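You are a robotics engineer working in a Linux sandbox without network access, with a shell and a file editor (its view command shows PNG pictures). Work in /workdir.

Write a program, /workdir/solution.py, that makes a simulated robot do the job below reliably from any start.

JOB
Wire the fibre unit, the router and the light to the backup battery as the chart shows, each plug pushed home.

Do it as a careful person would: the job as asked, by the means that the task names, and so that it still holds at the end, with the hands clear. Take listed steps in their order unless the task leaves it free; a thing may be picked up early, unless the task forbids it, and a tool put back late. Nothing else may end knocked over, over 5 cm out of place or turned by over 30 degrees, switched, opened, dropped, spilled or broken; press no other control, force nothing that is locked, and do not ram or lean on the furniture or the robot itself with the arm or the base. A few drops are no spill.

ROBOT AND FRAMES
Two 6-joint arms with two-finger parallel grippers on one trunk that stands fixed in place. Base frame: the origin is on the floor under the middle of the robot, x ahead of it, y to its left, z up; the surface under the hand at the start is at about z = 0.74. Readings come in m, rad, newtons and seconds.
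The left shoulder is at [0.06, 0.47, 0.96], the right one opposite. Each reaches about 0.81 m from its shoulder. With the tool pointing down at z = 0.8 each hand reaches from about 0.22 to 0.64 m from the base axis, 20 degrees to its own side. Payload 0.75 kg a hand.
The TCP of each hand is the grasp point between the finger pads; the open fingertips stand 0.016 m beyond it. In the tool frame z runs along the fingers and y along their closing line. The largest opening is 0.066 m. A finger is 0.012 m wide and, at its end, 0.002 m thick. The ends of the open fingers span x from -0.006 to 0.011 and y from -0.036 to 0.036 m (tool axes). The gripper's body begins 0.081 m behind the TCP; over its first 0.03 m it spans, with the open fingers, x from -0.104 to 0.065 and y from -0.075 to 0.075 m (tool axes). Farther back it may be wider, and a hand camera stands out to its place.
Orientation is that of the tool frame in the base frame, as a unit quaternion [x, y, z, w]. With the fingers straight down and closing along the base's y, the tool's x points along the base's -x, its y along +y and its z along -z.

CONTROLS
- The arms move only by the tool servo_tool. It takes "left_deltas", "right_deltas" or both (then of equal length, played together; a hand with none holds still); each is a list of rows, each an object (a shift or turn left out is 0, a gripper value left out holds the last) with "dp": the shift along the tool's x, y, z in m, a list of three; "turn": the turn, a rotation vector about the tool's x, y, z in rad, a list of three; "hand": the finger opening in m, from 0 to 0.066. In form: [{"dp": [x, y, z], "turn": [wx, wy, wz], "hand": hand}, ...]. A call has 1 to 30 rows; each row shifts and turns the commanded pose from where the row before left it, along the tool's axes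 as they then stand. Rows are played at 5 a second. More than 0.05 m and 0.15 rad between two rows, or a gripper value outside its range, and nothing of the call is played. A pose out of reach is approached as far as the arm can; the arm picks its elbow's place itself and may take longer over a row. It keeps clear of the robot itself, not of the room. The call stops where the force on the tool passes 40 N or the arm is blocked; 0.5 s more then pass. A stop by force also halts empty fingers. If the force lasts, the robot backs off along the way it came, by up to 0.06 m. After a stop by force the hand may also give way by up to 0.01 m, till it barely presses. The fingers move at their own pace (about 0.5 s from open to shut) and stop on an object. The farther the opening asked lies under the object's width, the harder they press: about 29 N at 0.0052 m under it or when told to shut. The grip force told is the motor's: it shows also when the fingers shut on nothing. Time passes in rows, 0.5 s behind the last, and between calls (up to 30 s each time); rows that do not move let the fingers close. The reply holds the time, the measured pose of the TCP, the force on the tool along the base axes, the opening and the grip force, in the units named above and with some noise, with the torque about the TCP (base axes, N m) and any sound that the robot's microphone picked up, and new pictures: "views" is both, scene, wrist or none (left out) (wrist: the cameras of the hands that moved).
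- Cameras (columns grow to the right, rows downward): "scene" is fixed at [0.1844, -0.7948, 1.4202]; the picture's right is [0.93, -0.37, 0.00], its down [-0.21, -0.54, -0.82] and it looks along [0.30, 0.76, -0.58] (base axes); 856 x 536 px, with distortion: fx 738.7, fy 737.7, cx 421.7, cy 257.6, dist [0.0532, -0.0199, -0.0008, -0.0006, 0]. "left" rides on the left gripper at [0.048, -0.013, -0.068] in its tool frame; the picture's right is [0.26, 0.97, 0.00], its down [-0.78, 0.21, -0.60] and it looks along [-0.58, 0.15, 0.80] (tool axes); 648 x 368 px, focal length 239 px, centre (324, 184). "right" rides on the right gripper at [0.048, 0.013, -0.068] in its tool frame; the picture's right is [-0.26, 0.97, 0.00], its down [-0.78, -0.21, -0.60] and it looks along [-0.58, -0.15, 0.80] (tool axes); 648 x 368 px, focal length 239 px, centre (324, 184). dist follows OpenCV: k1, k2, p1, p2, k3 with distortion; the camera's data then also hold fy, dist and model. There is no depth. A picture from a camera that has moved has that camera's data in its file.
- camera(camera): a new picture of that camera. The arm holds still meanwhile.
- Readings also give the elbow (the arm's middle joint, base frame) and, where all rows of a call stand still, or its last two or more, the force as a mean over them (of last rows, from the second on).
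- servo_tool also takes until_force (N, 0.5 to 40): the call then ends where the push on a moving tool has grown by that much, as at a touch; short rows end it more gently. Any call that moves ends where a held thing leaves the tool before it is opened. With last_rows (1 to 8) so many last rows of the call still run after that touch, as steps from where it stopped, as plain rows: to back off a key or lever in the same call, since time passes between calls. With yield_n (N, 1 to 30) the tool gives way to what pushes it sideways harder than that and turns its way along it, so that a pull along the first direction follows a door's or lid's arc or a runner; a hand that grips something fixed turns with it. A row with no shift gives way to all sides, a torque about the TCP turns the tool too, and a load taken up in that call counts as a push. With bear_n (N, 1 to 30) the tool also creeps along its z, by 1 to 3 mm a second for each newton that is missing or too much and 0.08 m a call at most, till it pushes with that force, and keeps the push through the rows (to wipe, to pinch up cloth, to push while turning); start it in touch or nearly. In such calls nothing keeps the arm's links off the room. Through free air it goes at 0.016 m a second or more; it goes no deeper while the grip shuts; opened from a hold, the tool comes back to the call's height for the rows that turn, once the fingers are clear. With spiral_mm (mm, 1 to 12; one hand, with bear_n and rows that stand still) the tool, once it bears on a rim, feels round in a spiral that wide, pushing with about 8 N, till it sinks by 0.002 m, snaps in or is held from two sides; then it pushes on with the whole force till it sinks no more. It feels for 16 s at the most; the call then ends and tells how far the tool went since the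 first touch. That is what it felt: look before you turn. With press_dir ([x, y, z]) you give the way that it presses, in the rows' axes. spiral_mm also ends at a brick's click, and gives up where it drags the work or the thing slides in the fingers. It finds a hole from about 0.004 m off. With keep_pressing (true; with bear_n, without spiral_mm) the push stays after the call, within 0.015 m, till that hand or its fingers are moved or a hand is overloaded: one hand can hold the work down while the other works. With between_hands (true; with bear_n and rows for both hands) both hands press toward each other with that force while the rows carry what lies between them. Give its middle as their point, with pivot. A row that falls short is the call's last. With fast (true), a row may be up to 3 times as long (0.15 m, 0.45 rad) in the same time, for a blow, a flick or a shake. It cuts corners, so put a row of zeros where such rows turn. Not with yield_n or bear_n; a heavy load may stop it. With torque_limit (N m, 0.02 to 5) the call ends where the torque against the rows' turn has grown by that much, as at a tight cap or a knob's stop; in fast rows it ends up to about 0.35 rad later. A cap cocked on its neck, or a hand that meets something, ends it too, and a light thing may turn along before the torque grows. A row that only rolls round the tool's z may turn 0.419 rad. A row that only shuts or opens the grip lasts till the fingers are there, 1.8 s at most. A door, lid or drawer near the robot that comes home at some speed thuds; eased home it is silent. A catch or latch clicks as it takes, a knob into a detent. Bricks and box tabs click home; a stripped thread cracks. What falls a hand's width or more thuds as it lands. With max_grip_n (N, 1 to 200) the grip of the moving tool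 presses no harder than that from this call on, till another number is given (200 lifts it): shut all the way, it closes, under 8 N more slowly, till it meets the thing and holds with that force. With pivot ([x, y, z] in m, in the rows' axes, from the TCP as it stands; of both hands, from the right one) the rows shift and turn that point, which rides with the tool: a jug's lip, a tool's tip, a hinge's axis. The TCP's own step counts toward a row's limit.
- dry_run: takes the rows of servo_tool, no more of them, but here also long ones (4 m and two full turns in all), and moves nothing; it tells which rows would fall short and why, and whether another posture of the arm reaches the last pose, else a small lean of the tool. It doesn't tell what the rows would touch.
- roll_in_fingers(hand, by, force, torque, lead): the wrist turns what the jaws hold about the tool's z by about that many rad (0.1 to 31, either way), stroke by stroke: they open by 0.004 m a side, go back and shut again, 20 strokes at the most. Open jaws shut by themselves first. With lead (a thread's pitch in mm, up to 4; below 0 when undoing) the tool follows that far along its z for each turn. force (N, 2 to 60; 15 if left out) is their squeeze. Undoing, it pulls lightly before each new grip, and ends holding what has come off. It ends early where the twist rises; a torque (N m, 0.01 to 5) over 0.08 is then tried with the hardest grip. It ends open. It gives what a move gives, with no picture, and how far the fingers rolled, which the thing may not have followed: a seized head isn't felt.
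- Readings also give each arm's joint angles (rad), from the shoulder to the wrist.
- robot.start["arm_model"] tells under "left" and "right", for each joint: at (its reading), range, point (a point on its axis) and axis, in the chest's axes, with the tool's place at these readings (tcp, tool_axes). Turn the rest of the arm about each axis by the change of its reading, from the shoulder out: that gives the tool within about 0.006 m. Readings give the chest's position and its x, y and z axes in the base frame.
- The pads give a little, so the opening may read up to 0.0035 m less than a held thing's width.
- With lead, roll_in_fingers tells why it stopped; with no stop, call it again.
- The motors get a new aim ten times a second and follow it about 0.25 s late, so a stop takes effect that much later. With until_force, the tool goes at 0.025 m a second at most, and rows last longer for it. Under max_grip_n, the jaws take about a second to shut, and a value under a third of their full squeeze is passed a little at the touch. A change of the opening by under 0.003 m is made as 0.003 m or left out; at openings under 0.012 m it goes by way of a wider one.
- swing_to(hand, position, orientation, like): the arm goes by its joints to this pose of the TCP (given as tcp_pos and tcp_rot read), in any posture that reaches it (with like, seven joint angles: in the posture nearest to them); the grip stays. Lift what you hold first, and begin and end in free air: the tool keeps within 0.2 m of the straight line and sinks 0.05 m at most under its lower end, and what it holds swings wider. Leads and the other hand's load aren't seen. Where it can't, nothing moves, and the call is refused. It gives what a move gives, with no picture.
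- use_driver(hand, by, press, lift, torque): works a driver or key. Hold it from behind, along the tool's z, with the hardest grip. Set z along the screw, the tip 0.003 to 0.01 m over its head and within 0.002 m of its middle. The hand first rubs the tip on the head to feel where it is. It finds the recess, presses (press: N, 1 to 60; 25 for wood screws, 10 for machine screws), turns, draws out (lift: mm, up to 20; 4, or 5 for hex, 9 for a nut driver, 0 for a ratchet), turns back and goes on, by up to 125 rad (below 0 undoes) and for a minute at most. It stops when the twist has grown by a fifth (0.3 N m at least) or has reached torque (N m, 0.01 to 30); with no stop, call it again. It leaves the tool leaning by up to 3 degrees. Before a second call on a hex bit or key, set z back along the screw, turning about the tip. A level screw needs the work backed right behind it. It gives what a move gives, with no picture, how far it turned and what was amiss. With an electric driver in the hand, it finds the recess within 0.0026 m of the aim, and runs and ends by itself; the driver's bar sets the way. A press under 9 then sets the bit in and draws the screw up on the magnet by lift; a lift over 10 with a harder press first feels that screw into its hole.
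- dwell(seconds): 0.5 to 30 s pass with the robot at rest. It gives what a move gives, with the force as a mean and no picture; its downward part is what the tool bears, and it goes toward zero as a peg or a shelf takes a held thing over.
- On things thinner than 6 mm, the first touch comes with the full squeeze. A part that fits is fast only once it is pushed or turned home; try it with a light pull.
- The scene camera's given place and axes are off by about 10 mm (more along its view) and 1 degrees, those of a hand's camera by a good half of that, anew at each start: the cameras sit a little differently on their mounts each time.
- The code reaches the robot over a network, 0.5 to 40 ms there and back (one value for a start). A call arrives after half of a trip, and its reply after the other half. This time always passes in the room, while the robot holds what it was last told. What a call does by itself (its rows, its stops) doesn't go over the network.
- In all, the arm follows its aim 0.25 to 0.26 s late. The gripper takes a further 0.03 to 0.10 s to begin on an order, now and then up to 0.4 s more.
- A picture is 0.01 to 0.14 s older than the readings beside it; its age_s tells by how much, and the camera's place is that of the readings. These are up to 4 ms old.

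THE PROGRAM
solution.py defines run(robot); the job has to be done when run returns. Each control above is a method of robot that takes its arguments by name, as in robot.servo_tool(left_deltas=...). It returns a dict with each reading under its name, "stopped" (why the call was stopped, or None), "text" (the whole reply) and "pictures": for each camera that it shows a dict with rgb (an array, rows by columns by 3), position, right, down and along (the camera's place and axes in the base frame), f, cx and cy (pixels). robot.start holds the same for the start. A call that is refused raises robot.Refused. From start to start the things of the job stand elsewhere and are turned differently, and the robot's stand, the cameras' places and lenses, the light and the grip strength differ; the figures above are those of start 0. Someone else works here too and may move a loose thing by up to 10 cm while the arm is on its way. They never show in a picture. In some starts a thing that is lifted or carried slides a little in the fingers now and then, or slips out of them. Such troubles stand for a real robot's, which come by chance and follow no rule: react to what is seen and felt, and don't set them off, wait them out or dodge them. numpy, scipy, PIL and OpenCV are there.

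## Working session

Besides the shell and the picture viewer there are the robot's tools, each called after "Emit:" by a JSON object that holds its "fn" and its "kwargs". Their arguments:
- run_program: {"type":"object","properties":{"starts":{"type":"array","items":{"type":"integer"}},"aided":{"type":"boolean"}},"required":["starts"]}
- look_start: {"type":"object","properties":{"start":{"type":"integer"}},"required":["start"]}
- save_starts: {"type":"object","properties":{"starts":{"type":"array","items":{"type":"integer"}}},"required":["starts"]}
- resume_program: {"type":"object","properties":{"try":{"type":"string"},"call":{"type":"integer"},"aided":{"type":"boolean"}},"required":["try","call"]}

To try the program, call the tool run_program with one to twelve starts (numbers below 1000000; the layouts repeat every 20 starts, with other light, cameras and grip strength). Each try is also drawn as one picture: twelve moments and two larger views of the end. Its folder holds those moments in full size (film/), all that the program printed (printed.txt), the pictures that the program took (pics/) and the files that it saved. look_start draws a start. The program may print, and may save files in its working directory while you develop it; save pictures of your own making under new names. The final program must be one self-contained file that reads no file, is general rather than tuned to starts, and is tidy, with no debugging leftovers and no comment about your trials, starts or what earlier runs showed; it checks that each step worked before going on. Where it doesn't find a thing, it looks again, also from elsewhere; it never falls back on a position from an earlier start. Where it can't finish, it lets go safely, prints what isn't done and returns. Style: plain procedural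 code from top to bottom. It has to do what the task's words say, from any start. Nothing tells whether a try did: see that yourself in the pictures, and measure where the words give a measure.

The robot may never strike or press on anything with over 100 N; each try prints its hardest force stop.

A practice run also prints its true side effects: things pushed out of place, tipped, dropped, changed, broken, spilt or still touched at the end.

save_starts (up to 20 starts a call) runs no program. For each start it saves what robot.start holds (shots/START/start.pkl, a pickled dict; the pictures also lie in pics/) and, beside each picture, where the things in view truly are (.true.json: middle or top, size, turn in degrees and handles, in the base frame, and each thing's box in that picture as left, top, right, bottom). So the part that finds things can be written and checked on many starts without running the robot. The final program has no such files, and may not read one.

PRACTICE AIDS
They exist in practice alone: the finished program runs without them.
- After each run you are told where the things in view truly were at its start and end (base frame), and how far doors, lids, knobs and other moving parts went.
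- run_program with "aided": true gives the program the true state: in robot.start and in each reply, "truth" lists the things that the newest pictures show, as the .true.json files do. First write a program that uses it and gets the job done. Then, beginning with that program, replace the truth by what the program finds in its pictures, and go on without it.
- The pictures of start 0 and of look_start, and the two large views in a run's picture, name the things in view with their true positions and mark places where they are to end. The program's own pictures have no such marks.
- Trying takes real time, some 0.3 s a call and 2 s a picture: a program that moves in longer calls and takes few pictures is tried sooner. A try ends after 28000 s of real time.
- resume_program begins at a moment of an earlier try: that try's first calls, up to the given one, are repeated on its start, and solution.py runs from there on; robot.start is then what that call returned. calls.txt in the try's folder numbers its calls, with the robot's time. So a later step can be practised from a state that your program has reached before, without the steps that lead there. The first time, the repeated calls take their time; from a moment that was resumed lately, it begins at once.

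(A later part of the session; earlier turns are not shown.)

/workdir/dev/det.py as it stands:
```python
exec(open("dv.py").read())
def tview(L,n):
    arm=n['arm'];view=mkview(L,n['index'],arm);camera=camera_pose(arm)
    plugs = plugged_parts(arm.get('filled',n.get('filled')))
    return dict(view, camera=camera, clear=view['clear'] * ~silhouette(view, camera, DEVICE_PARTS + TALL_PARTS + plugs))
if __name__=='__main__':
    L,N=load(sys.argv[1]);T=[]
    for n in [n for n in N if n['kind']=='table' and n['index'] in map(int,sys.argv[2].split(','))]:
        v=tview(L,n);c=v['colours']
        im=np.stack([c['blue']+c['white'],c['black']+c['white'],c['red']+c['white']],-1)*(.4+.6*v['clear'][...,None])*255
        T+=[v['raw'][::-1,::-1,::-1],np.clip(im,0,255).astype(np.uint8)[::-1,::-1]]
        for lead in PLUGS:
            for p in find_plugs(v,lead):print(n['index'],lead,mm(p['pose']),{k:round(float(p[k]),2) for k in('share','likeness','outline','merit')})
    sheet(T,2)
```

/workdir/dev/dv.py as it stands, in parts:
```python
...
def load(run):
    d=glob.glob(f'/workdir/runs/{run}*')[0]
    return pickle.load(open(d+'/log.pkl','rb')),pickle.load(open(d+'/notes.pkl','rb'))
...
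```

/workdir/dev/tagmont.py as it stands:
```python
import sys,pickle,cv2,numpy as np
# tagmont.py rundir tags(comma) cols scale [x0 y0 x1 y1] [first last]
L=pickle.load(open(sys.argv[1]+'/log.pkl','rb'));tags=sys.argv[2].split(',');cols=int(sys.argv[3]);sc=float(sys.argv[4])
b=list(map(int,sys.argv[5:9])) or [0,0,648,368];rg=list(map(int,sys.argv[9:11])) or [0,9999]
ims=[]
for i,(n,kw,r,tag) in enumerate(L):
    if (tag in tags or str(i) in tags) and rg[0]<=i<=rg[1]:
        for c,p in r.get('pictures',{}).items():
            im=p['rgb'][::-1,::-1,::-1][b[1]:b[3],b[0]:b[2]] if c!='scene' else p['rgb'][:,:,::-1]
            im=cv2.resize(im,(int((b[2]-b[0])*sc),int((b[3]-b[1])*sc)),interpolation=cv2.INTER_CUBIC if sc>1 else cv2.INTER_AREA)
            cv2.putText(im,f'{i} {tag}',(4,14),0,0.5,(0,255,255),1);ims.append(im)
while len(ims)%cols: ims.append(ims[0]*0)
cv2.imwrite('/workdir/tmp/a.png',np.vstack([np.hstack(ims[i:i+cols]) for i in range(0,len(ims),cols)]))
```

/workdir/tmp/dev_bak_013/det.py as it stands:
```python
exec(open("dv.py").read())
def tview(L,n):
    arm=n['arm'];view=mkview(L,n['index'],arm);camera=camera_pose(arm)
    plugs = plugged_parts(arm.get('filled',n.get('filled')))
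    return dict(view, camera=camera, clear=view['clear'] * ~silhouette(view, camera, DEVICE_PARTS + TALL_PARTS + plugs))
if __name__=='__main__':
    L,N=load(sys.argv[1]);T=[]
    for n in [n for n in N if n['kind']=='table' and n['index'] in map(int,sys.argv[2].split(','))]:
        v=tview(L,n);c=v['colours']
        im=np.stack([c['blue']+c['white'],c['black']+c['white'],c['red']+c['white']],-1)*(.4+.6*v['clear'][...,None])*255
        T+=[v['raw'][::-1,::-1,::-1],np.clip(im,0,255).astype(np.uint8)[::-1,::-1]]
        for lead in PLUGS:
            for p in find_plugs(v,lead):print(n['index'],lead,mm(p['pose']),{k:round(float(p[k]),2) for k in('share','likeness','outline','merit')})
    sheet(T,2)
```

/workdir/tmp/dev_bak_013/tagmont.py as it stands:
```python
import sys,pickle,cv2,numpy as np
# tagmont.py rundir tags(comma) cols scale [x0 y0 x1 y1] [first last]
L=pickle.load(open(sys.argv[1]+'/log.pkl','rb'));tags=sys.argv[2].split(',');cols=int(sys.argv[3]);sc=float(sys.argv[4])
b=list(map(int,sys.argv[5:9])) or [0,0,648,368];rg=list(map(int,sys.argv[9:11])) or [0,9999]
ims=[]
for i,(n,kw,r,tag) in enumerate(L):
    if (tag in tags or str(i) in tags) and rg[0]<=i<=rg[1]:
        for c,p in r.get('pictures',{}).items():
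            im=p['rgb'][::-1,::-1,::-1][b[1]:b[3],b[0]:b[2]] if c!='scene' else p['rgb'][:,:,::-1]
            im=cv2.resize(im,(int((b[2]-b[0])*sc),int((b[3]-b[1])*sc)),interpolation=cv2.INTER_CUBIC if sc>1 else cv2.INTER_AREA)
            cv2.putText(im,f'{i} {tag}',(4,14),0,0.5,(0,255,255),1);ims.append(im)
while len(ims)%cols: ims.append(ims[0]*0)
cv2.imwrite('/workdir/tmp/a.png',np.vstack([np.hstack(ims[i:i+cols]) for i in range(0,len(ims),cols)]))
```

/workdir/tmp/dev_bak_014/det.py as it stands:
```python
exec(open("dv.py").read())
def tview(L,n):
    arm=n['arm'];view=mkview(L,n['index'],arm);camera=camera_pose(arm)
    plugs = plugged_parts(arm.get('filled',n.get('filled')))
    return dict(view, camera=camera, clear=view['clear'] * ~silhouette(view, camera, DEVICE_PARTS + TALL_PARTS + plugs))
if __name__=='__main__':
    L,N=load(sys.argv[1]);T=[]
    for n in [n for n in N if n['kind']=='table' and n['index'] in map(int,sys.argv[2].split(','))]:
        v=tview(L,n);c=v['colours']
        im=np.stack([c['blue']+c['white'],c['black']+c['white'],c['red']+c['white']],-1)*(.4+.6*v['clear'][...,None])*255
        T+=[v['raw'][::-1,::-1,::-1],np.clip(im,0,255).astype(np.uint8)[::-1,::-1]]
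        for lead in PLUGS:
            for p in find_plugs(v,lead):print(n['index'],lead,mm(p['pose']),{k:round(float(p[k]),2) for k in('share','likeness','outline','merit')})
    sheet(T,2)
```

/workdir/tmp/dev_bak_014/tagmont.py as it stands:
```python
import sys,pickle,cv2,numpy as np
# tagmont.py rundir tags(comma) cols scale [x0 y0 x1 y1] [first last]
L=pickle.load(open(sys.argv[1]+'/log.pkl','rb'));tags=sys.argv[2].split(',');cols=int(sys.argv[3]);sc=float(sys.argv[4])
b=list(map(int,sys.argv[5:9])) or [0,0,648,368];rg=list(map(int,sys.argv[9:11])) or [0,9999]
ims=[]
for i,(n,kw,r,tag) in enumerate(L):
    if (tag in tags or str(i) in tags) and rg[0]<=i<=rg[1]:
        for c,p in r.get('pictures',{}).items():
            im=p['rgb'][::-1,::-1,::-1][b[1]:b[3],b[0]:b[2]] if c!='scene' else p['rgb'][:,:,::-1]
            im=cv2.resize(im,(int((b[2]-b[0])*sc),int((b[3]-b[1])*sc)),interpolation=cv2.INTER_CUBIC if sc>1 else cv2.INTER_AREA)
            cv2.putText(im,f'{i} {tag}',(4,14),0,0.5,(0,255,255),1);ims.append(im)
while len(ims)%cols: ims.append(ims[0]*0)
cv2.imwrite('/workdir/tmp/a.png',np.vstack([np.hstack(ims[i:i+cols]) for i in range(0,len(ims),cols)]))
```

View /workdir/tmp/a.png

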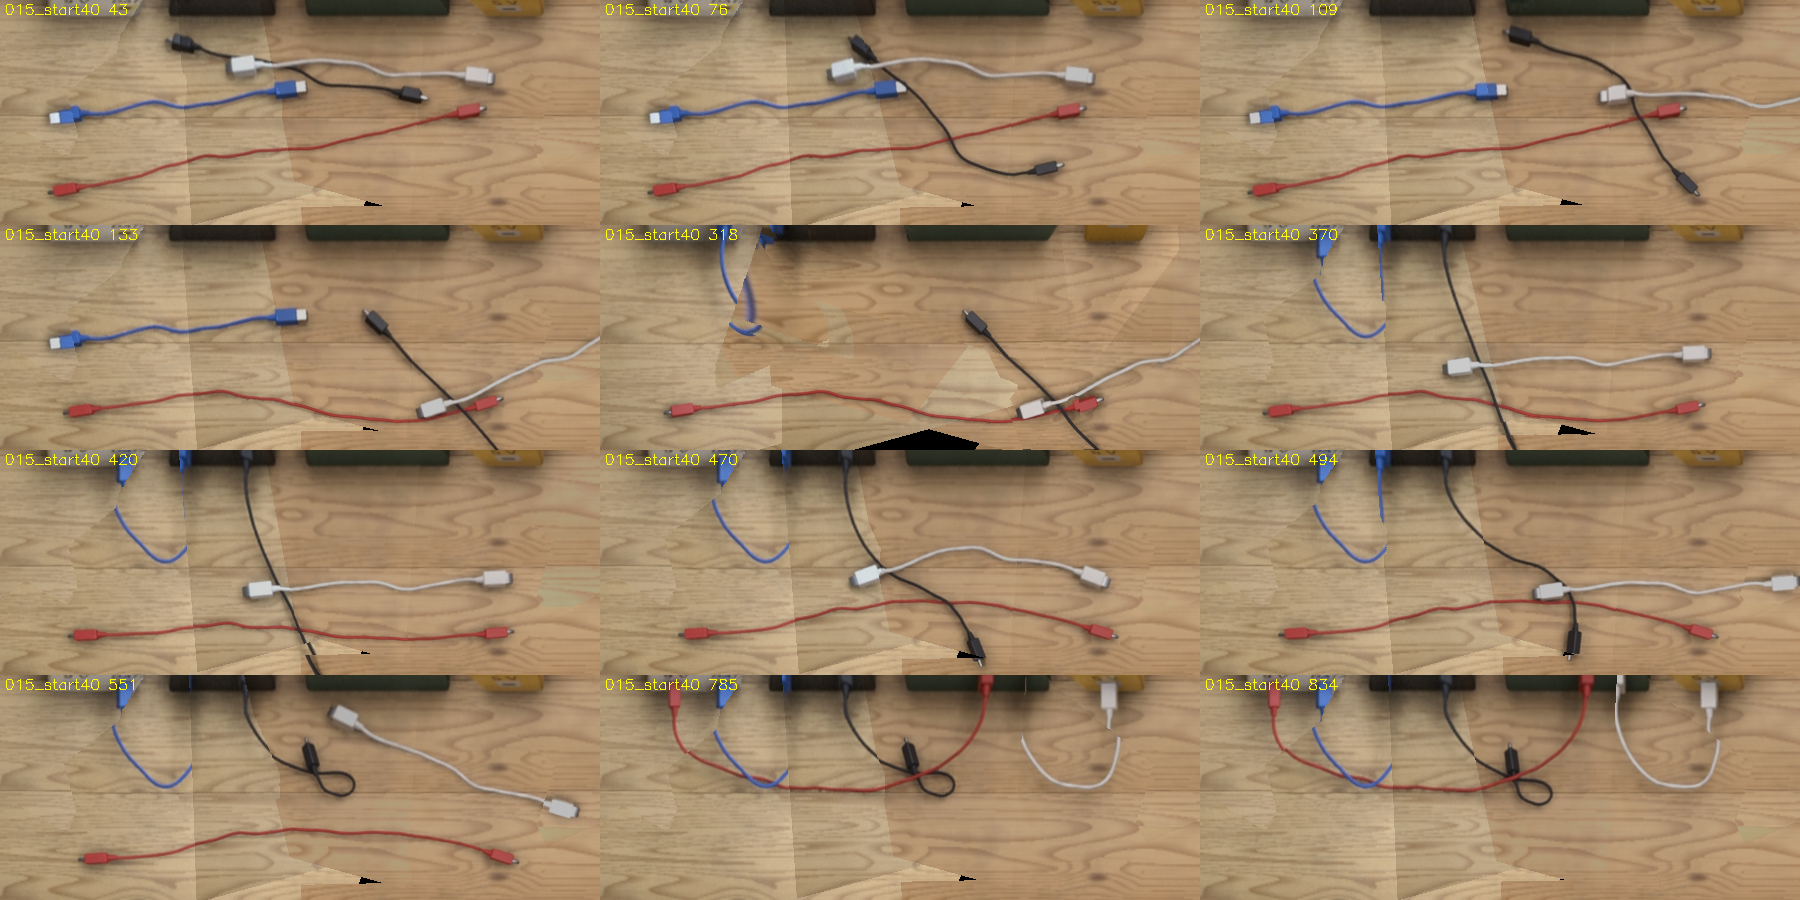

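```bash
cd /workdir/dev && awk '$1>=785' ../runs/015_start40/out.txt | cut -c1-250 | head -32;  awk '$1>=468 && $1<=562' ../runs/015_start47/out.txt | cut -c1-220; python3 - <<'E'
import pickle
for run,idx in(('015_start40',(815,816,817,863,864,890,891)),('015_start47',(473,474,496,497,519,520,542,543))):
    L=pickle.load(open(f'/workdir/runs/{run}/log.pkl','rb'))
    print([(i,L[i][2]['right_grip_width'],L[i][2]['right_tcp_pos'][2]) for i in idx])
E
python3 tagmont.py ../runs/015_start40 516,518,788,790,810,814,839,861,888 3 0.66; cp ../tmp/a.png ../tmp/b.png; python3 tagmont.py ../runs/015_start47 471,494,517,540 2 0.66;  cp ../tmp/a.png ../tmp/c.png; python3 mos.py 015_start47:43,128,161,369,418,468
```

```text
785 SURVEY t 1372.8 black -69 -4 17 m0.59
785 STEP ('right', {'action': 'insert', 'plug': '-68.7 -4.2 6.6 17.5 0.0 0.0', 'trouble': 0.99, 'socket': 'battery 12 V', 'total': 2.09, 'tilt': 0.47, 'roll': 0.0, 'seat_roll': 0.0, 'cost': 0.0}) cpu 164
788  plug -68.5 -5.1 6.8 16.7 0.4 0.3 s0.53 l0.51
790  plug -69.9 -4.7 7.7 16.3 -0.5 -0.9 s0.50 l0.51
790 TROUBLE pick_up the black plug is no longer where it was seen
807 SURVEY t 1411.6 black -69 -4 18 m0.63
807 STEP ('right', {'action': 'insert', 'plug': '-69.0 -4.0 6.7 17.9 0.0 0.0', 'trouble': 1.0, 'socket': 'battery 12 V', 'total': 3.2, 'tilt': 0.47, 'roll': 0.0, 'seat_roll': 0.0, 'cost': 0.0}) cpu 166
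810  plug -69.2 -5.2 6.5 16.6 0.7 1.5 s0.55 l0.50
812  plug -70.2 -5.0 7.7 16.7 0.5 1.2 s0.52 l0.53
814  plug -70.7 -4.9 7.9 16.4 0.3 0.5 s0.56 l0.56
817 TROUBLE close_on the fingers did not close on the black plug
834 SURVEY t 1456.8 black -75 -9 8 m0.57
834 STEP ('right', {'action': 'insert', 'plug': '-74.9 -8.8 5.8 8.1 0.0 0.0', 'trouble': 2.08, 'socket': 'battery 12 V', 'total': 5.38, 'tilt': 0.47, 'roll': 0.0, 'seat_roll': 0.0, 'cost': 0.0}) cpu 168
837  plug -73.9 -9.0 6.7 8.5 -0.3 -0.1 s0.51 l0.49
839  plug -75.4 -8.9 6.7 8.9 -0.4 -0.3 s0.51 l0.46
841  plug -77.0 -8.9 7.9 8.7 -0.8 0.5 s0.47 l0.48
841 TROUBLE pick_up the black plug is no longer where it was seen
858 SURVEY t 1497.9 black -75 -8 9 m0.56
858 STEP ('right', {'action': 'pull', 'plug': '-83.6 38.4 6.5 57.0 0.0 0.0', 'spot': '-99.2 106.6 6.5 57.0 0.0 0.0', 'trouble': 2.41, 'socket': 'battery 12 V', 'total': 6.01, 'tilt': 0.3, 'roll': 0.0, 'cost': 0.0}) cpu 171
864 TROUBLE pull_cable the fingers did not close on the black cable
881 SURVEY t 1540.1 black -75 -11 1 m0.52
881 STEP ('right', {'action': 'insert', 'plug': '-74.5 -11.2 5.8 1.2 0.0 0.0', 'trouble': 2.04, 'socket': 'battery 12 V', 'total': 6.44, 'tilt': 0.47, 'roll': 0.0, 'seat_roll': 0.0, 'cost': 0.0}) cpu 173
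884  plug -73.7 -11.4 6.5 0.5 0.2 1.0 s0.53 l0.43
886  plug -75.6 -11.0 7.3 1.3 -0.3 -0.8 s0.54 l0.47
888  plug -76.1 -10.6 7.6 0.2 0.2 1.1 s0.52 l0.51
891 TROUBLE close_on the fingers did not close on the black plug
894 real 1468 cpu 173
468 SURVEY t 756.3 red -110 -186 -86 m0.81
468 STEP ('right', {'action': 'pull', 'plug': '-112.2 -73.3 6.5 90.8 0.0 0.0', 'spot': '-199.5 9.1 6.5 90.8 0.0 0.0', 'trouble': 1.5, 'socket': 'battery 9 V', 'total': 1.5, 'tilt': 0.1, 'roll': 0.0, 'cost': 0.0}) cpu 91
474 TROUBLE pull_cable the fingers did not close on the red cable
491 SURVEY t 800.9 red -112 -183 -90 m0.77
491 STEP ('right', {'action': 'pull', 'plug': '-110.0 -71.0 6.5 90.0 0.0 0.0', 'spot': '-196.1 12.6 6.5 90.0 0.0 0.0', 'trouble': 1.5, 'socket': 'battery 9 V', 'total': 2.9, 'tilt': 0.1, 'roll': 0.0, 'cost': 0.0}) cpu 95
497 TROUBLE pull_cable the fingers did not close on the red cable
514 SURVEY t 845.5 red -109 -186 -89 m0.78
514 STEP ('right', {'action': 'pull', 'plug': '-110.0 -92.9 6.5 90.0 0.0 0.0', 'spot': '-196.1 -9.2 6.5 90.0 0.0 0.0', 'trouble': 1.5, 'socket': 'battery 9 V', 'total': 4.3, 'tilt': 0.1, 'roll': 0.0, 'cost': 0.0}) cpu 99
520 TROUBLE pull_cable the fingers did not close on the red cable
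537 SURVEY t 889.5 red -110 -185 -90 m0.77
537 STEP ('right', {'action': 'pull', 'plug': '-110.0 -72.6 6.5 90.0 0.0 0.0', 'spot': '-196.1 11.0 6.5 90.0 0.0 0.0', 'trouble': 1.5, 'socket': 'battery 9 V', 'total': 5.7, 'tilt': 0.1, 'roll': 0.0, 'cost': 0.0}) cpu 10
546  pulled
561 SURVEY t 939.6 red -171 -104 -74 m0.91
561 STEP ('right', {'action': 'insert', 'plug': '-171.1 -104.3 5.9 -74.0 0.0 0.0', 'trouble': 0.17, 'socket': 'battery 9 V', 'total': 0.17, 'tilt': 0.27, 'roll': 0.0, 'seat_roll': 0.0, 'cost': 0.42}) cpu 106
[(815, 0.0252, 0.7692), (816, 0.0248, 0.7603), (817, 0.0168, 0.7602), (863, 0.0161, 0.7553), (864, 0.0018, 0.7556), (890, 0.0252, 0.7648), (891, 0.0168, 0.765)]
[(473, 0.0161, 0.7573), (474, 0.0019, 0.7572), (496, 0.0158, 0.7571), (497, 0.0017, 0.7561), (519, 0.0156, 0.7586), (520, 0.0017, 0.7585), (542, 0.0158, 0.7569), (543, 0.0021, 0.7566)]
```

View /workdir/tmp/b.png

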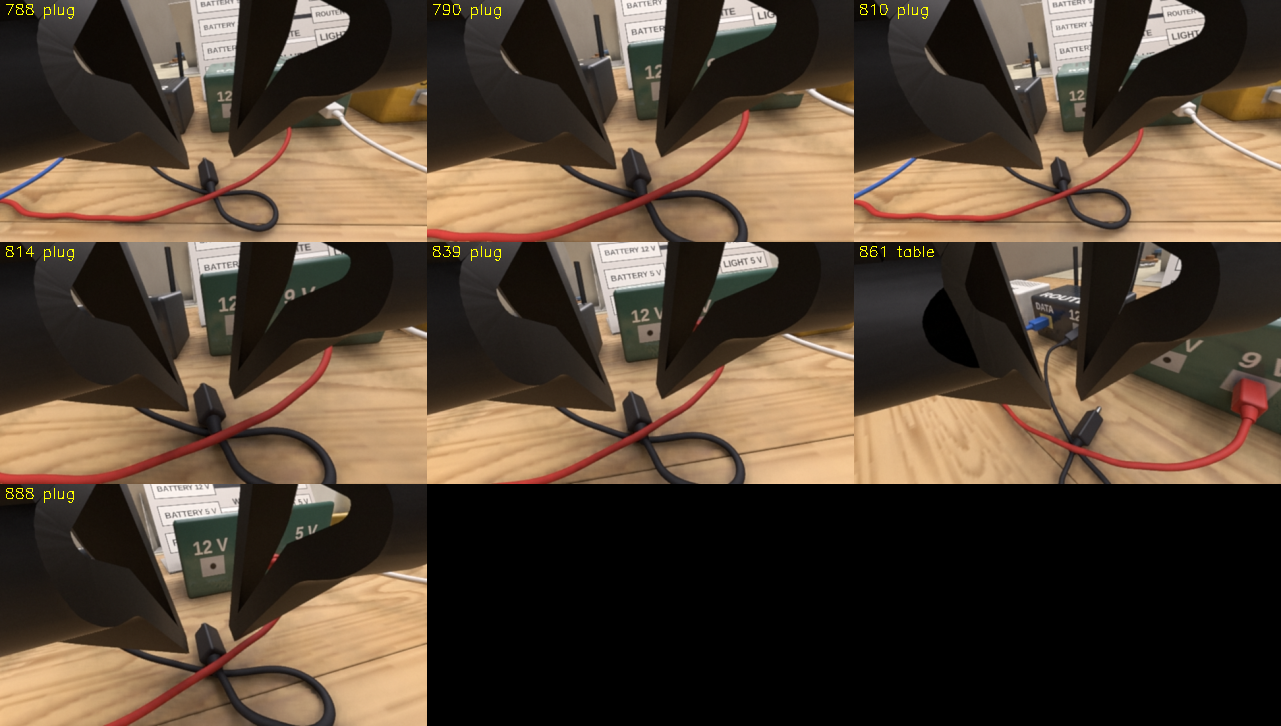

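View /workdir/tmp/a.png

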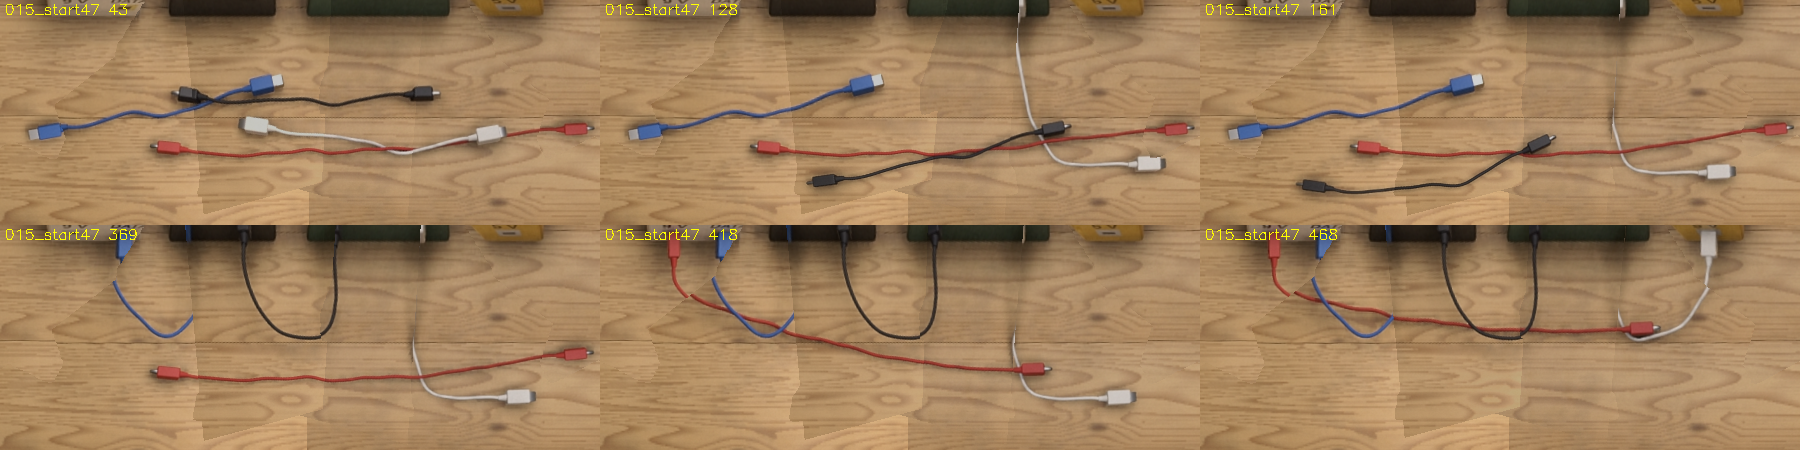

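```bash
cd /workdir/dev && python3 mos.py 014_start53:43,76,179,212,245,271,419,452,485,509,559,583; grep -h -A3 " push .* False" ../runs/01[45]_*/out.txt | grep " push " | cut -c1-200; grep -B3 " push .* False" ../runs/01[45]_*/out.txt | grep closed | cut -c 9-120; python3 - <<'E'
import pickle
L=pickle.load(open('/workdir/runs/014_start53/log.pkl','rb'))
print([(i,L[i][2]['left_grip_width'],L[i][2]['right_grip_width']) for i in (490,491,492,564,565,566)])
E
grep -E "STEP|shape" ../runs/014_start53/out.txt | sed -E "s/'(trouble|socket|total|tilt|roll|action|plug|spot|cost|seat_roll)'/\1/g; s/ 0.0 0.0'/'/g" | cut -c1-200
```

```text
104  push white False 0:-9.4 4:-7.6 4:-7.3 8:-7.0 12:-6.9 16:-6.7 0:-7.0 max 32 yz [(0.5, -0.1), (-0.2, 0.1), (-0.1, 0.1)]
120  push white True 0:-9.0 4:-8.8 8:-7.1 8:-7.0 12:-6.6 14:-2.7 14:-1.0* 8:-1.0 0:-1.3 max 31 yz [(0.9, -1.7), (0.5, -1.6), (0.2, -1.1)]
358  push white False 0:-8.2 0:-8.0 4:-7.0 4:-6.9 8:-6.8 12:-6.7 14:-6.7 16:-6.5 0:-6.7 max 35 yz [(0.2, 0.2), (-0.1, -0.2), (0.0, -0.1)]
375  push white True 0:-8.3 0:-8.1 4:-7.1 4:-7.0 8:-7.0 12:-6.6 16:-4.3 16:-1.5* 8:-0.9 0:-0.9 max 29 yz [(0.4, -0.3), (0.3, -0.7), (0.2, -0.5)]
74  push white False 0:-9.0 0:-7.8 0:-6.9 4:-6.5 8:-6.3 10:-6.2 12:-6.2 14:-6.2 14:-5.7 0:-5.9 max 36 yz [(-0.1, 0.3), (0.5, -0.2), (0.3, -0.8)]
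93  push white True 0:-7.6 0:-6.2 0:-6.0 4:-4.2 4:-4.2 8:-4.2 10:-2.4 10:-2.3 12:-2.2 12:0.1* 8:-0.1 0:-0.2 max 36 yz [(0.0, -0.5), (0.9, -0.6), (0.4, -0.9)]
527  push black False 0:-13.0 4:-13.1 8:-12.8 12:-12.5 14:-12.4 16:-11.0 16:-8.1 16:8.8 16:8.7 0:8.7 max 35 yz [(0.7, -1.0), (2.1, -0.5), (-5.8, 8.6)]
190  push blue False 0:-11.6 0:-8.6 0:-7.4 0:-7.1 4:-5.6 4:-4.5 4:-4.5 8:-4.3 10:-4.3 12:-2.2 12:-1.7 12:-1.4 16:-1.2 18:-0.7 20:-0.3 22:1.3 22:2.8 22:3.1 26:4.0 26:4.0 22:5.8 22:6.6 26:6.9 0:6.4 max 
216  push blue False 0:-4.8 4:-4.6 8:-4.2 10:-4.0 12:-4.0 14:-3.8 16:-3.7 16:-3.6 20:-3.0 20:-3.0 16:-2.6 20:-1.3 20:-0.5 24:1.7 24:4.3 24:7.1 24:8.5 0:8.3 max 36 yz [(0.0, -0.2), (-0.8, -2.6), (-0.0,
189  push white False 0:-8.3 0:-6.8 0:-5.6 0:-5.7 4:-5.7 8:-5.6 12:-5.5 16:-5.4 0:-5.9 max 33 yz [(-0.6, 0.4), (2.0, -0.2), (2.9, -0.3)]
210  push white True 0:-6.8 0:-5.3 0:-5.2 4:-5.1 8:-3.4 8:-3.2 12:-2.5 16:-1.4 16:-1.4 16:-0.9 20:2.0 20:3.5* 8:3.5 0:3.3 max 36 yz [(0.4, -0.9), (0.6, -0.8), (-0.0, -1.7)]
014_start50/out.txt-86  closed 0.0163 off -1.1 -0.0 2.3 -0.2 -0.2 -8.7 [-7.1 -6.7  4.5]
014_start55/out.txt-338  closed 0.0162 off -0.2 -0.8 3.9 0.1 -0.1 -9.2 [-7.8 -5.7  4.9]
014_start58/out.txt-53  closed 0.0165 off 0.1 -1.6 2.1 0.4 -0.4 8.5 [-0.7  0.4  5.9]
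015_start40/out.txt-505  closed 0.0119 off 1.1 -0.8 1.1 0.0 -0.2 0.1 [3.  2.1 5.1]
015_start44/out.txt-155  closed 0.0148 off 2.3 0.9 0.3 0.3 -0.1 -0.3 [-7.7  9.6  3.4]
015_start44/out.txt-198  closed 0.0151 off -5.7 1.1 -3.3 -0.7 0.6 0.4 [-9.1  7.7  3.7]
015_start48/out.txt-169  closed 0.0162 off 0.0 -1.1 5.4 -0.0 -0.5 -0.0 [-2.7 -4.3  3.6]
[(490, 0.0658, 0.0164), (491, 0.0658, 0.0029), (492, 0.0658, 0.0029), (564, 0.0156, 0.0658), (565, 0.0023, 0.0658), (566, 0.0023, 0.0658)]
43  shape black [] [False, False] [1.5 0.2]
43 STEP ('left', {action: 'shift', plug: '-108.4 62.7 5.5 84.4', spot: '-130.0 8.5 6.5 80.2', trouble: 0.82, socket: 'router 12 V', total: 1.12, tilt: -0.1, roll: 0.0, cost: 0.4}) cpu 17
76  shape black [] [False, False] [1.5 0.1]
76 STEP ('left', {action: 'insert', plug: '-108.1 295.8 6.5 97.3', trouble: 0.01, socket: 'fibre data', total: 1.38, tilt: 0.47, roll: 0.0, seat_roll: 0.0, cost: 0.01}) cpu 31
128  shape black ['blue'] [False, False] [1.5 0.1]
128 STEP ('left', {action: 'insert', plug: '-83.6 27.5 4.3 -66.3', trouble: 0.0, socket: 'router data', total: 1.23, tilt: 0.47, roll: 0.0, seat_roll: 0.0, cost: 0.0}) cpu 43
179  shape black ['blue'] [False, False] [1.5 0.1]
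179 STEP ('right', {action: 'shift', plug: '-130.1 7.2 6.3 79.5', spot: '-90.0 8.5 6.5 80.2', trouble: 0.78, socket: 'router 12 V', total: 1.24, tilt: 0.3, roll: 0.0, cost: 0.0}) cpu 54
212  shape black [] [False, False] [1.5 0.1]
212 STEP ('right', {action: 'shift', plug: '-136.1 -311.8 3.9 -92.8', spot: '-130.0 -216.0 6.5 -80.2', trouble: 1.08, socket: 'battery 12 V', total: 1.26, tilt: 0.3, roll: 0.0, cost: 0.0}) cpu 65
245 STEP ('left', {action: 'insert', plug: '-68.3 82.7 4.8 57.1', trouble: 0.47, socket: 'router 12 V', total: 0.63, tilt: 0.37, roll: -0.15, seat_roll: 0.0, cost: 1.12}) cpu 71
271 STEP ('right', {action: 'insert', plug: '-129.7 -395.3 6.3 -102.7', trouble: 0.0, socket: 'light 5 V', total: 0.62, tilt: 0.47, roll: 0.0, seat_roll: 0.0, cost: 0.0}) cpu 77
320 STEP ('right', {action: 'insert', plug: '-49.4 -50.0 5.1 49.2', trouble: 0.02, socket: 'battery 5 V', total: 0.61, tilt: 0.47, roll: 0.0, seat_roll: 0.0, cost: 0.04}) cpu 85
371 STEP ('left', {action: 'insert', plug: '-126.2 418.7 7.1 80.5', trouble: 0.04, socket: 'fibre 9 V', total: 0.83, tilt: 0.37, roll: 0.0, seat_roll: 0.0, cost: 0.09}) cpu 94
419 STEP ('right', {action: 'shift', plug: '-198.8 -147.9 5.9 -92.7', spot: '-170.0 -92.1 6.5 -80.2', trouble: 0.83, socket: 'battery 9 V', total: 1.58, tilt: 0.3, roll: 0.0, cost: 0.0}) cpu 101
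452 STEP ('right', {action: 'shift', plug: '-169.0 -92.9 6.2 -75.6', spot: '-210.0 -92.1 6.5 -80.2', trouble: 1.45, socket: 'battery 9 V', total: 2.23, tilt: 0.1, roll: 0.0, cost: 0.2}) cpu 108
485 STEP ('right', {action: 'pull', plug: '-146.5 -134.2 6.5 -80.3', spot: '-187.7 -190.8 6.5 -80.3', trouble: 1.5, socket: 'router 12 V', total: 1.92, tilt: 0.1, roll: 0.0, cost: 0.0}) cpu 113
509  shape black [] [False, False] [1.5 0.1]
509 STEP ('right', {action: 'insert', plug: '-166.1 -272.8 6.1 -73.7', trouble: 0.17, socket: 'battery 12 V', total: 0.82, tilt: 0.57, roll: 0.0, seat_roll: 0.2, cost: 0.36}) cpu 119
559  shape black [] [True, False] [3.  1.5]
559 STEP ('left', {action: 'pull', plug: '-140.8 39.9 6.5 -85.3', spot: '-135.1 -29.9 6.5 -85.3', trouble: 1.5, socket: 'router 12 V', total: 2.18, tilt: 0.1, roll: 0.0, cost: 0.0}) cpu 125
583 STEP ('left', {action: 'insert', plug: '-171.9 161.8 5.1 97.6', trouble: 0.14, socket: 'router 12 V', total: 0.5, tilt: 0.37, roll: 0.0, seat_roll: 0.0, cost: 0.29}) cpu 129
634 STEP ('right', {action: 'insert', plug: '-210.2 -94.2 5.9 -79.8', trouble: 0.35, socket: 'battery 9 V', total: 0.35, tilt: 0.37, roll: 0.15, seat_roll: 0.0, cost: 0.89}) cpu 134
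```

View /workdir/tmp/a.png

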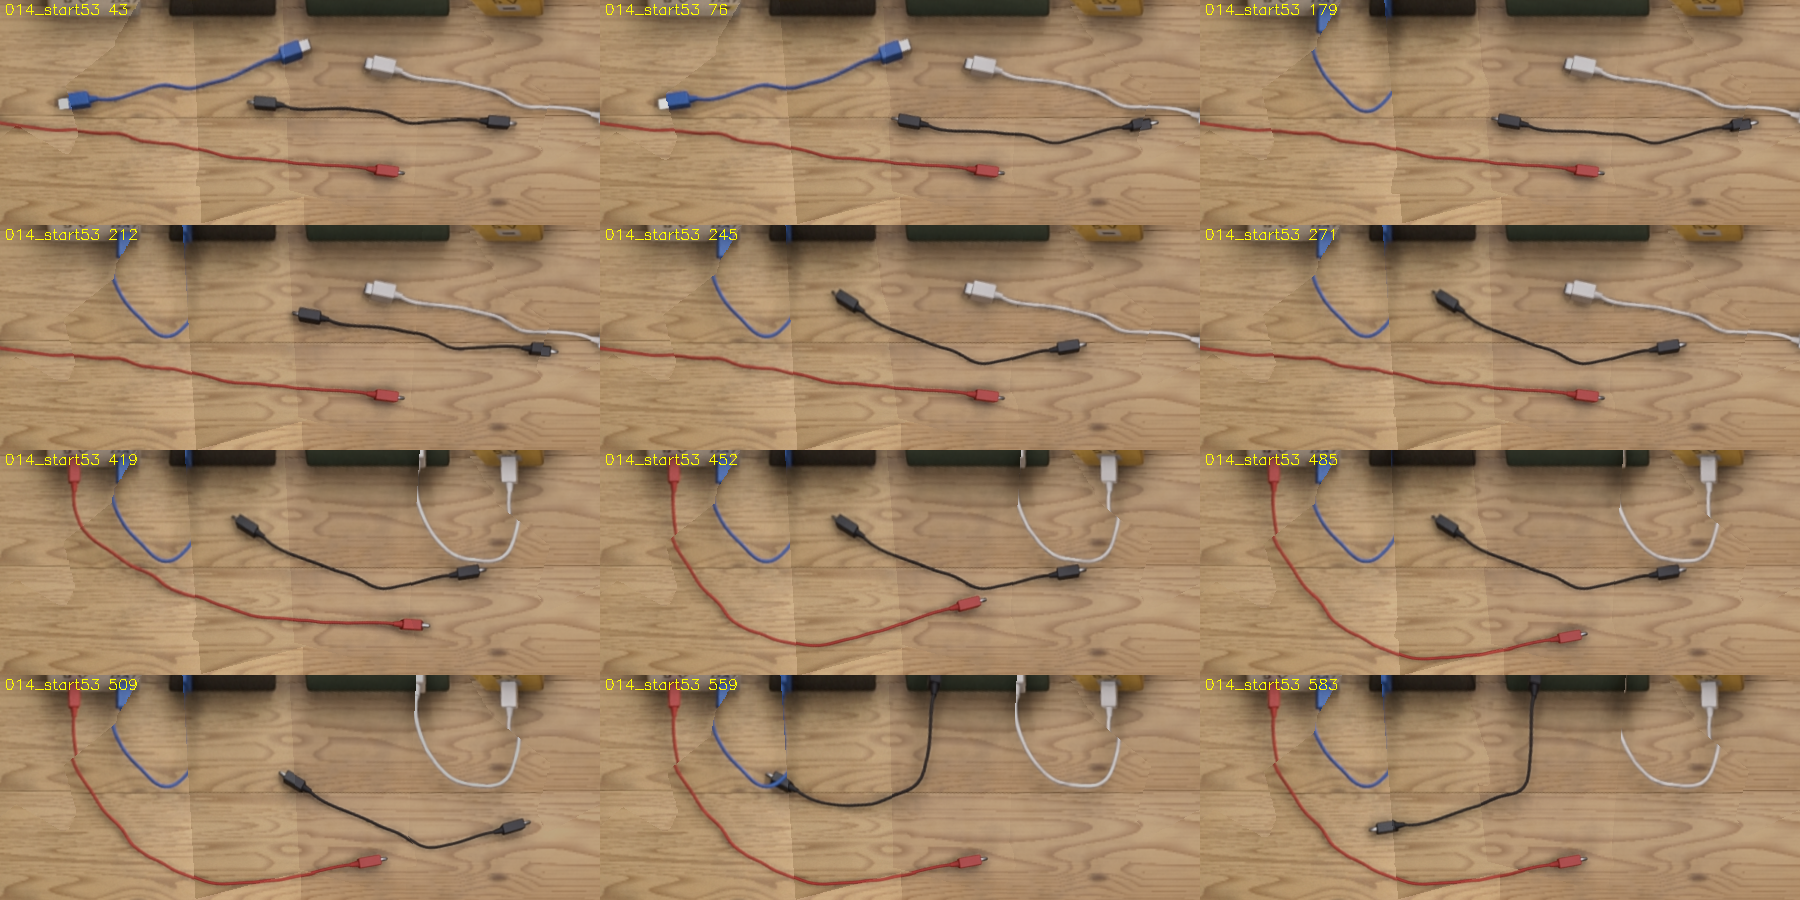

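```bash
cd /workdir/dev && awk '$1>=150 && $1<=238' ../runs/015_start44/out.txt | cut -c1-330; python3 - <<'E'
import pickle,numpy as np
L=pickle.load(open('/workdir/runs/014_start53/log.pkl','rb'))
for i in range(250,256): print(i,L[i][2]['left_tcp_pos'],L[i][2]['left_contact_force'],L[i][2]['left_torque'],len(L[i][1]['left_deltas']))
L=pickle.load(open('/workdir/runs/015_start44/log.pkl','rb'))
for i in list(range(174,191))+list(range(205,217))+list(range(224,233)): print(i,L[i][2]['left_tcp_pos'],L[i][2]['left_contact_force'],L[i][2]['left_grip_width'],L[i][2]['left_grip_force'])
import glob
for d in sorted(glob.glob('/workdir/runs/01[45]_*')):
    import re
    t=open(d+'/out.txt').read()
    print(d[-2:],[ (m[0][0],m[1]) for m in re.findall(r'push (\w+) True.* (\d+):-?[\d.]+\*',t)].__repr__().replace("'",'').replace(' ',''),end='; ')
E
python3 tagmont.py ../runs/015_start44 191,195,217,221 2 1 150 60 520 330
```

```text
150  plug -96.6 25.1 5.8 -71.8 -0.4 0.1 s1.00 l0.96
152  plug -96.3 24.8 5.8 -71.6 -0.5 0.9 s0.98 l0.94
155  closed 0.0148 off 2.3 0.9 0.3 0.3 -0.1 -0.3 [-7.7  9.6  3.4]
186    > servo_tool {'stopped': 'stopped in row 1 (left hand): the force on the tool passed its limit at 40 N (the readings are from after the stop); the commanded pose i
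190  push blue False 0:-11.6 0:-8.6 0:-7.4 0:-7.1 4:-5.6 4:-4.5 4:-4.5 8:-4.3 10:-4.3 12:-2.2 12:-1.7 12:-1.4 16:-1.2 18:-0.7 20:-0.3 22:1.3 22:2.8 22:3.1 26:4.0 26:4.0 22:5.8 22:6.6 26:6.9 0:6.4 max 38 yz [(-0.4, 0.2), (0.1, -2.6), (0.4, -4.2)]
195  seat router data -4.9 135.7 36.3 3.1 -1.0 -2.1 s0.97
198  closed 0.0151 off -5.7 1.1 -3.3 -0.7 0.6 0.4 [-9.1  7.7  3.7]
208    > servo_tool {'stopped': 'stopped in row 1 (left hand): the force on the tool passed its limit at 40 N (the readings are from after the stop); the commanded pose i
216  push blue False 0:-4.8 4:-4.6 8:-4.2 10:-4.0 12:-4.0 14:-3.8 16:-3.7 16:-3.6 20:-3.0 20:-3.0 16:-2.6 20:-1.3 20:-0.5 24:1.7 24:4.3 24:7.1 24:8.5 0:8.3 max 36 yz [(0.0, -0.2), (-0.8, -2.6), (-0.0, -2.8)]
220  seat router data -4.4 135.6 36.9 3.0 -4.0 -4.4 s0.87
223  closed 0.0154 off -0.3 0.6 -1.6 -0.5 -0.3 0.0 [-3.9  4.3  6. ]
229    > servo_tool {'heard': 'snap'}
231  push blue True 0:-4.4 4:-4.4 8:-4.2 12:-4.1 16:-2.6 16:-1.2* 8:-0.7 0:-0.8 max 30 yz [(-0.2, 0.7), (-0.1, 1.0), (-0.2, 1.3)]
235  seat router data 0.1 136.6 35.9 1.7 1.6 -1.8 s0.97
250 [0.465, 0.0752, 0.7885] [0.2, 0.6, 3.3] [0.14, 0.16, 0.14] 1
251 [0.4669, 0.0807, 0.7708] [-7.4, 7.9, 3.1] [0.17, 0.21, 0.08] 3
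252 [0.467, 0.0806, 0.7708] [-7.9, 8.9, 3.4] [0.15, 0.14, 0.08] 1
253 [0.4731, 0.0772, 0.773] [-10.3, 11.3, 2.8] [0.13, 0.15, 0.07] 2
254 [0.4757, 0.0792, 0.7644] [-1.2, -0.2, 3.1] [0.23, 0.03, 0.09] 4
255 [0.4758, 0.0793, 0.7639] [-2.2, 0.5, 2.9] [0.16, 0.06, 0.07] 2
174 [0.4824, 0.0936, 0.791] [-26.8, 15.9, 8.1] 0.0148 30.6
175 [0.4826, 0.0936, 0.791] [-28.4, 15.0, 6.5] 0.0148 30.2
176 [0.4849, 0.0934, 0.7901] [-25.9, 11.9, 3.9] 0.0151 29.6
177 [0.4856, 0.0933, 0.7899] [-30.8, 16.0, 7.1] 0.0151 30.2
178 [0.4859, 0.0931, 0.7893] [-17.6, 0.0, 10.3] 0.0151 29.9
179 [0.486, 0.0931, 0.7889] [-28.0, 5.1, 10.3] 0.0151 30.4
180 [0.4865, 0.0933, 0.7886] [-29.1, 3.7, 10.4] 0.0151 30.3
181 [0.4868, 0.0934, 0.7884] [-31.7, 5.7, 11.8] 0.0151 29.7
182 [0.4883, 0.0935, 0.788] [-24.2, -3.9, 11.2] 0.0151 30.1
183 [0.4896, 0.0936, 0.7876] [-25.5, -2.7, 10.5] 0.0154 29.8
184 [0.4899, 0.0938, 0.7874] [-26.8, -2.1, 10.6] 0.0151 29.7
185 [0.4907, 0.0938, 0.7871] [-37.4, 5.5, 6.8] 0.0151 30.5
186 [0.4909, 0.0932, 0.7874] [4.4, -6.2, 4.8] 0.0151 30.1
187 [0.4923, 0.094, 0.7863] [-21.2, -9.9, 6.5] 0.0154 29.3
188 [0.4928, 0.0941, 0.7858] [-21.5, -11.3, 9.8] 0.0151 30.2
189 [0.4928, 0.0941, 0.7859] [-26.7, -10.3, 10.8] 0.0148 30.2
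190 [0.4921, 0.0936, 0.786] [0.5, -4.0, 6.2] 0.0148 30.3
205 [0.4753, 0.0936, 0.7858] [-32.9, 12.9, 8.4] 0.0148 29.9
206 [0.4754, 0.0934, 0.7857] [-22.8, 1.2, 8.2] 0.0148 30.2
207 [0.4759, 0.0934, 0.7852] [-33.2, 7.2, 9.8] 0.0148 30.0
208 [0.4762, 0.0929, 0.7854] [1.3, -2.3, 3.8] 0.0148 30.2
209 [0.4764, 0.0933, 0.7852] [-18.3, -3.0, 3.5] 0.0148 30.0
210 [0.4775, 0.0932, 0.7844] [-22.3, -4.3, 12.5] 0.0151 29.5
211 [0.4782, 0.0934, 0.7842] [-24.1, -3.0, 13.8] 0.0151 29.8
212 [0.4802, 0.0936, 0.7837] [-26.1, -5.4, 8.8] 0.0151 29.9
213 [0.4825, 0.0939, 0.7829] [-24.3, -9.0, 8.5] 0.0151 29.2
214 [0.485, 0.094, 0.7823] [-24.6, -7.1, 8.1] 0.0151 29.8
215 [0.4862, 0.0938, 0.7821] [-26.5, -4.3, 6.3] 0.0151 30.1
216 [0.4859, 0.0935, 0.7824] [7.7, -10.8, 2.4] 0.0151 30.3
224 [0.4782, 0.0946, 0.788] [-8.1, 7.5, 5.3] 0.0154 30.1
225 [0.4783, 0.0946, 0.788] [-15.4, 9.6, 4.3] 0.0151 29.4
226 [0.4786, 0.0946, 0.7881] [-19.6, 9.2, 4.9] 0.0151 30.4
227 [0.4788, 0.0945, 0.7884] [-26.6, 11.5, 5.8] 0.0151 29.8
228 [0.4803, 0.0949, 0.7887] [-28.7, 8.2, 3.8] 0.0151 29.9
229 [0.4818, 0.0952, 0.7888] [-26.7, 8.6, 2.2] 0.0148 29.3
230 [0.4823, 0.0951, 0.7889] [-13.4, 4.4, 1.7] 0.0148 30.2
231 [0.4822, 0.095, 0.789] [7.2, -7.9, 1.1] 0.0148 29.8
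232 [0.482, 0.0954, 0.7887] [4.6, -4.5, -2.7] 0.0278 0.0
50 [(w,14),(b,20),(b,16),(b,8),(b,16),(r,12),(r,8),(w,16)]; 51 [(w,12),(w,12),(b,22),(b,14),(b,16),(b,12),(r,16),(r,12)]; 52 [(b,16),(b,16),(b,12),(b,16),(r,18),(r,12),(w,12),(w,12)]; 53 [(b,16),(b,12),(w,12),(w,12),(r,4),(b,10),(b,12),(r,16)]; 54 [(b,16),(b,16),(b,8),(b,16),(r,8),(w,16),(w,12),(r,12)]; 55 [(b,20),(b,12),(b,12),(b,12),(r,12),(w,16),(r,16),(w,12)]; 56 [(b,12),(w,16),(b,16),(b,12),(b,16),(r,14),(r,8),(w,16)]; 57 [(b,14),(b,8),(b,16),(b,16),(r,12),(r,16),(w,16),(w,12)]; 58 [(w,12),(w,12),(b,12),(b,12),(b,18),(b,10),(r,16),(r,8)]; 59 [(w,16),(b,18),(b,14),(b,12),(b,8),(r,12),(w,16),(r,8)]; 40 [(b,20),(b,20),(b,14),(w,12),(w,16),(r,8),(r,18)]; 41 [(b,14),(b,22),(b,6),(b,16),(w,24),(r,16),(r,16),(w,12)]; 42 [(b,12),(b,16),(b,8),(b,16),(r,18),(w,12),(w,12),(r,12)]; 43 [(b,14),(b,18),(b,16),(w,20),(b,12),(r,16),(r,12),(w,12)]; 44 [(w,16),(b,16),(b,16),(b,12),(b,16),(r,20),(r,22),(w,4)]; 45 [(b,16),(b,12),(b,14),(b,14),(r,12),(r,8),(w,16),(w,16)]; 46 [(b,16),(b,14),(b,8),(w,16),(r,16),(b,12),(r,22),(w,12)]; 47 [(w,20),(b,16),(b,12),(b,12),(b,16),(r,8),(w,16),(r,12)]; 48 [(w,16),(w,20),(b,20),(b,12),(b,8),(b,16),(r,12),(r,12)]; 49 [(b,12),(b,12),(b,8),(r,8),(b,16),(r,18),(w,16),(w,16)]; 
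```

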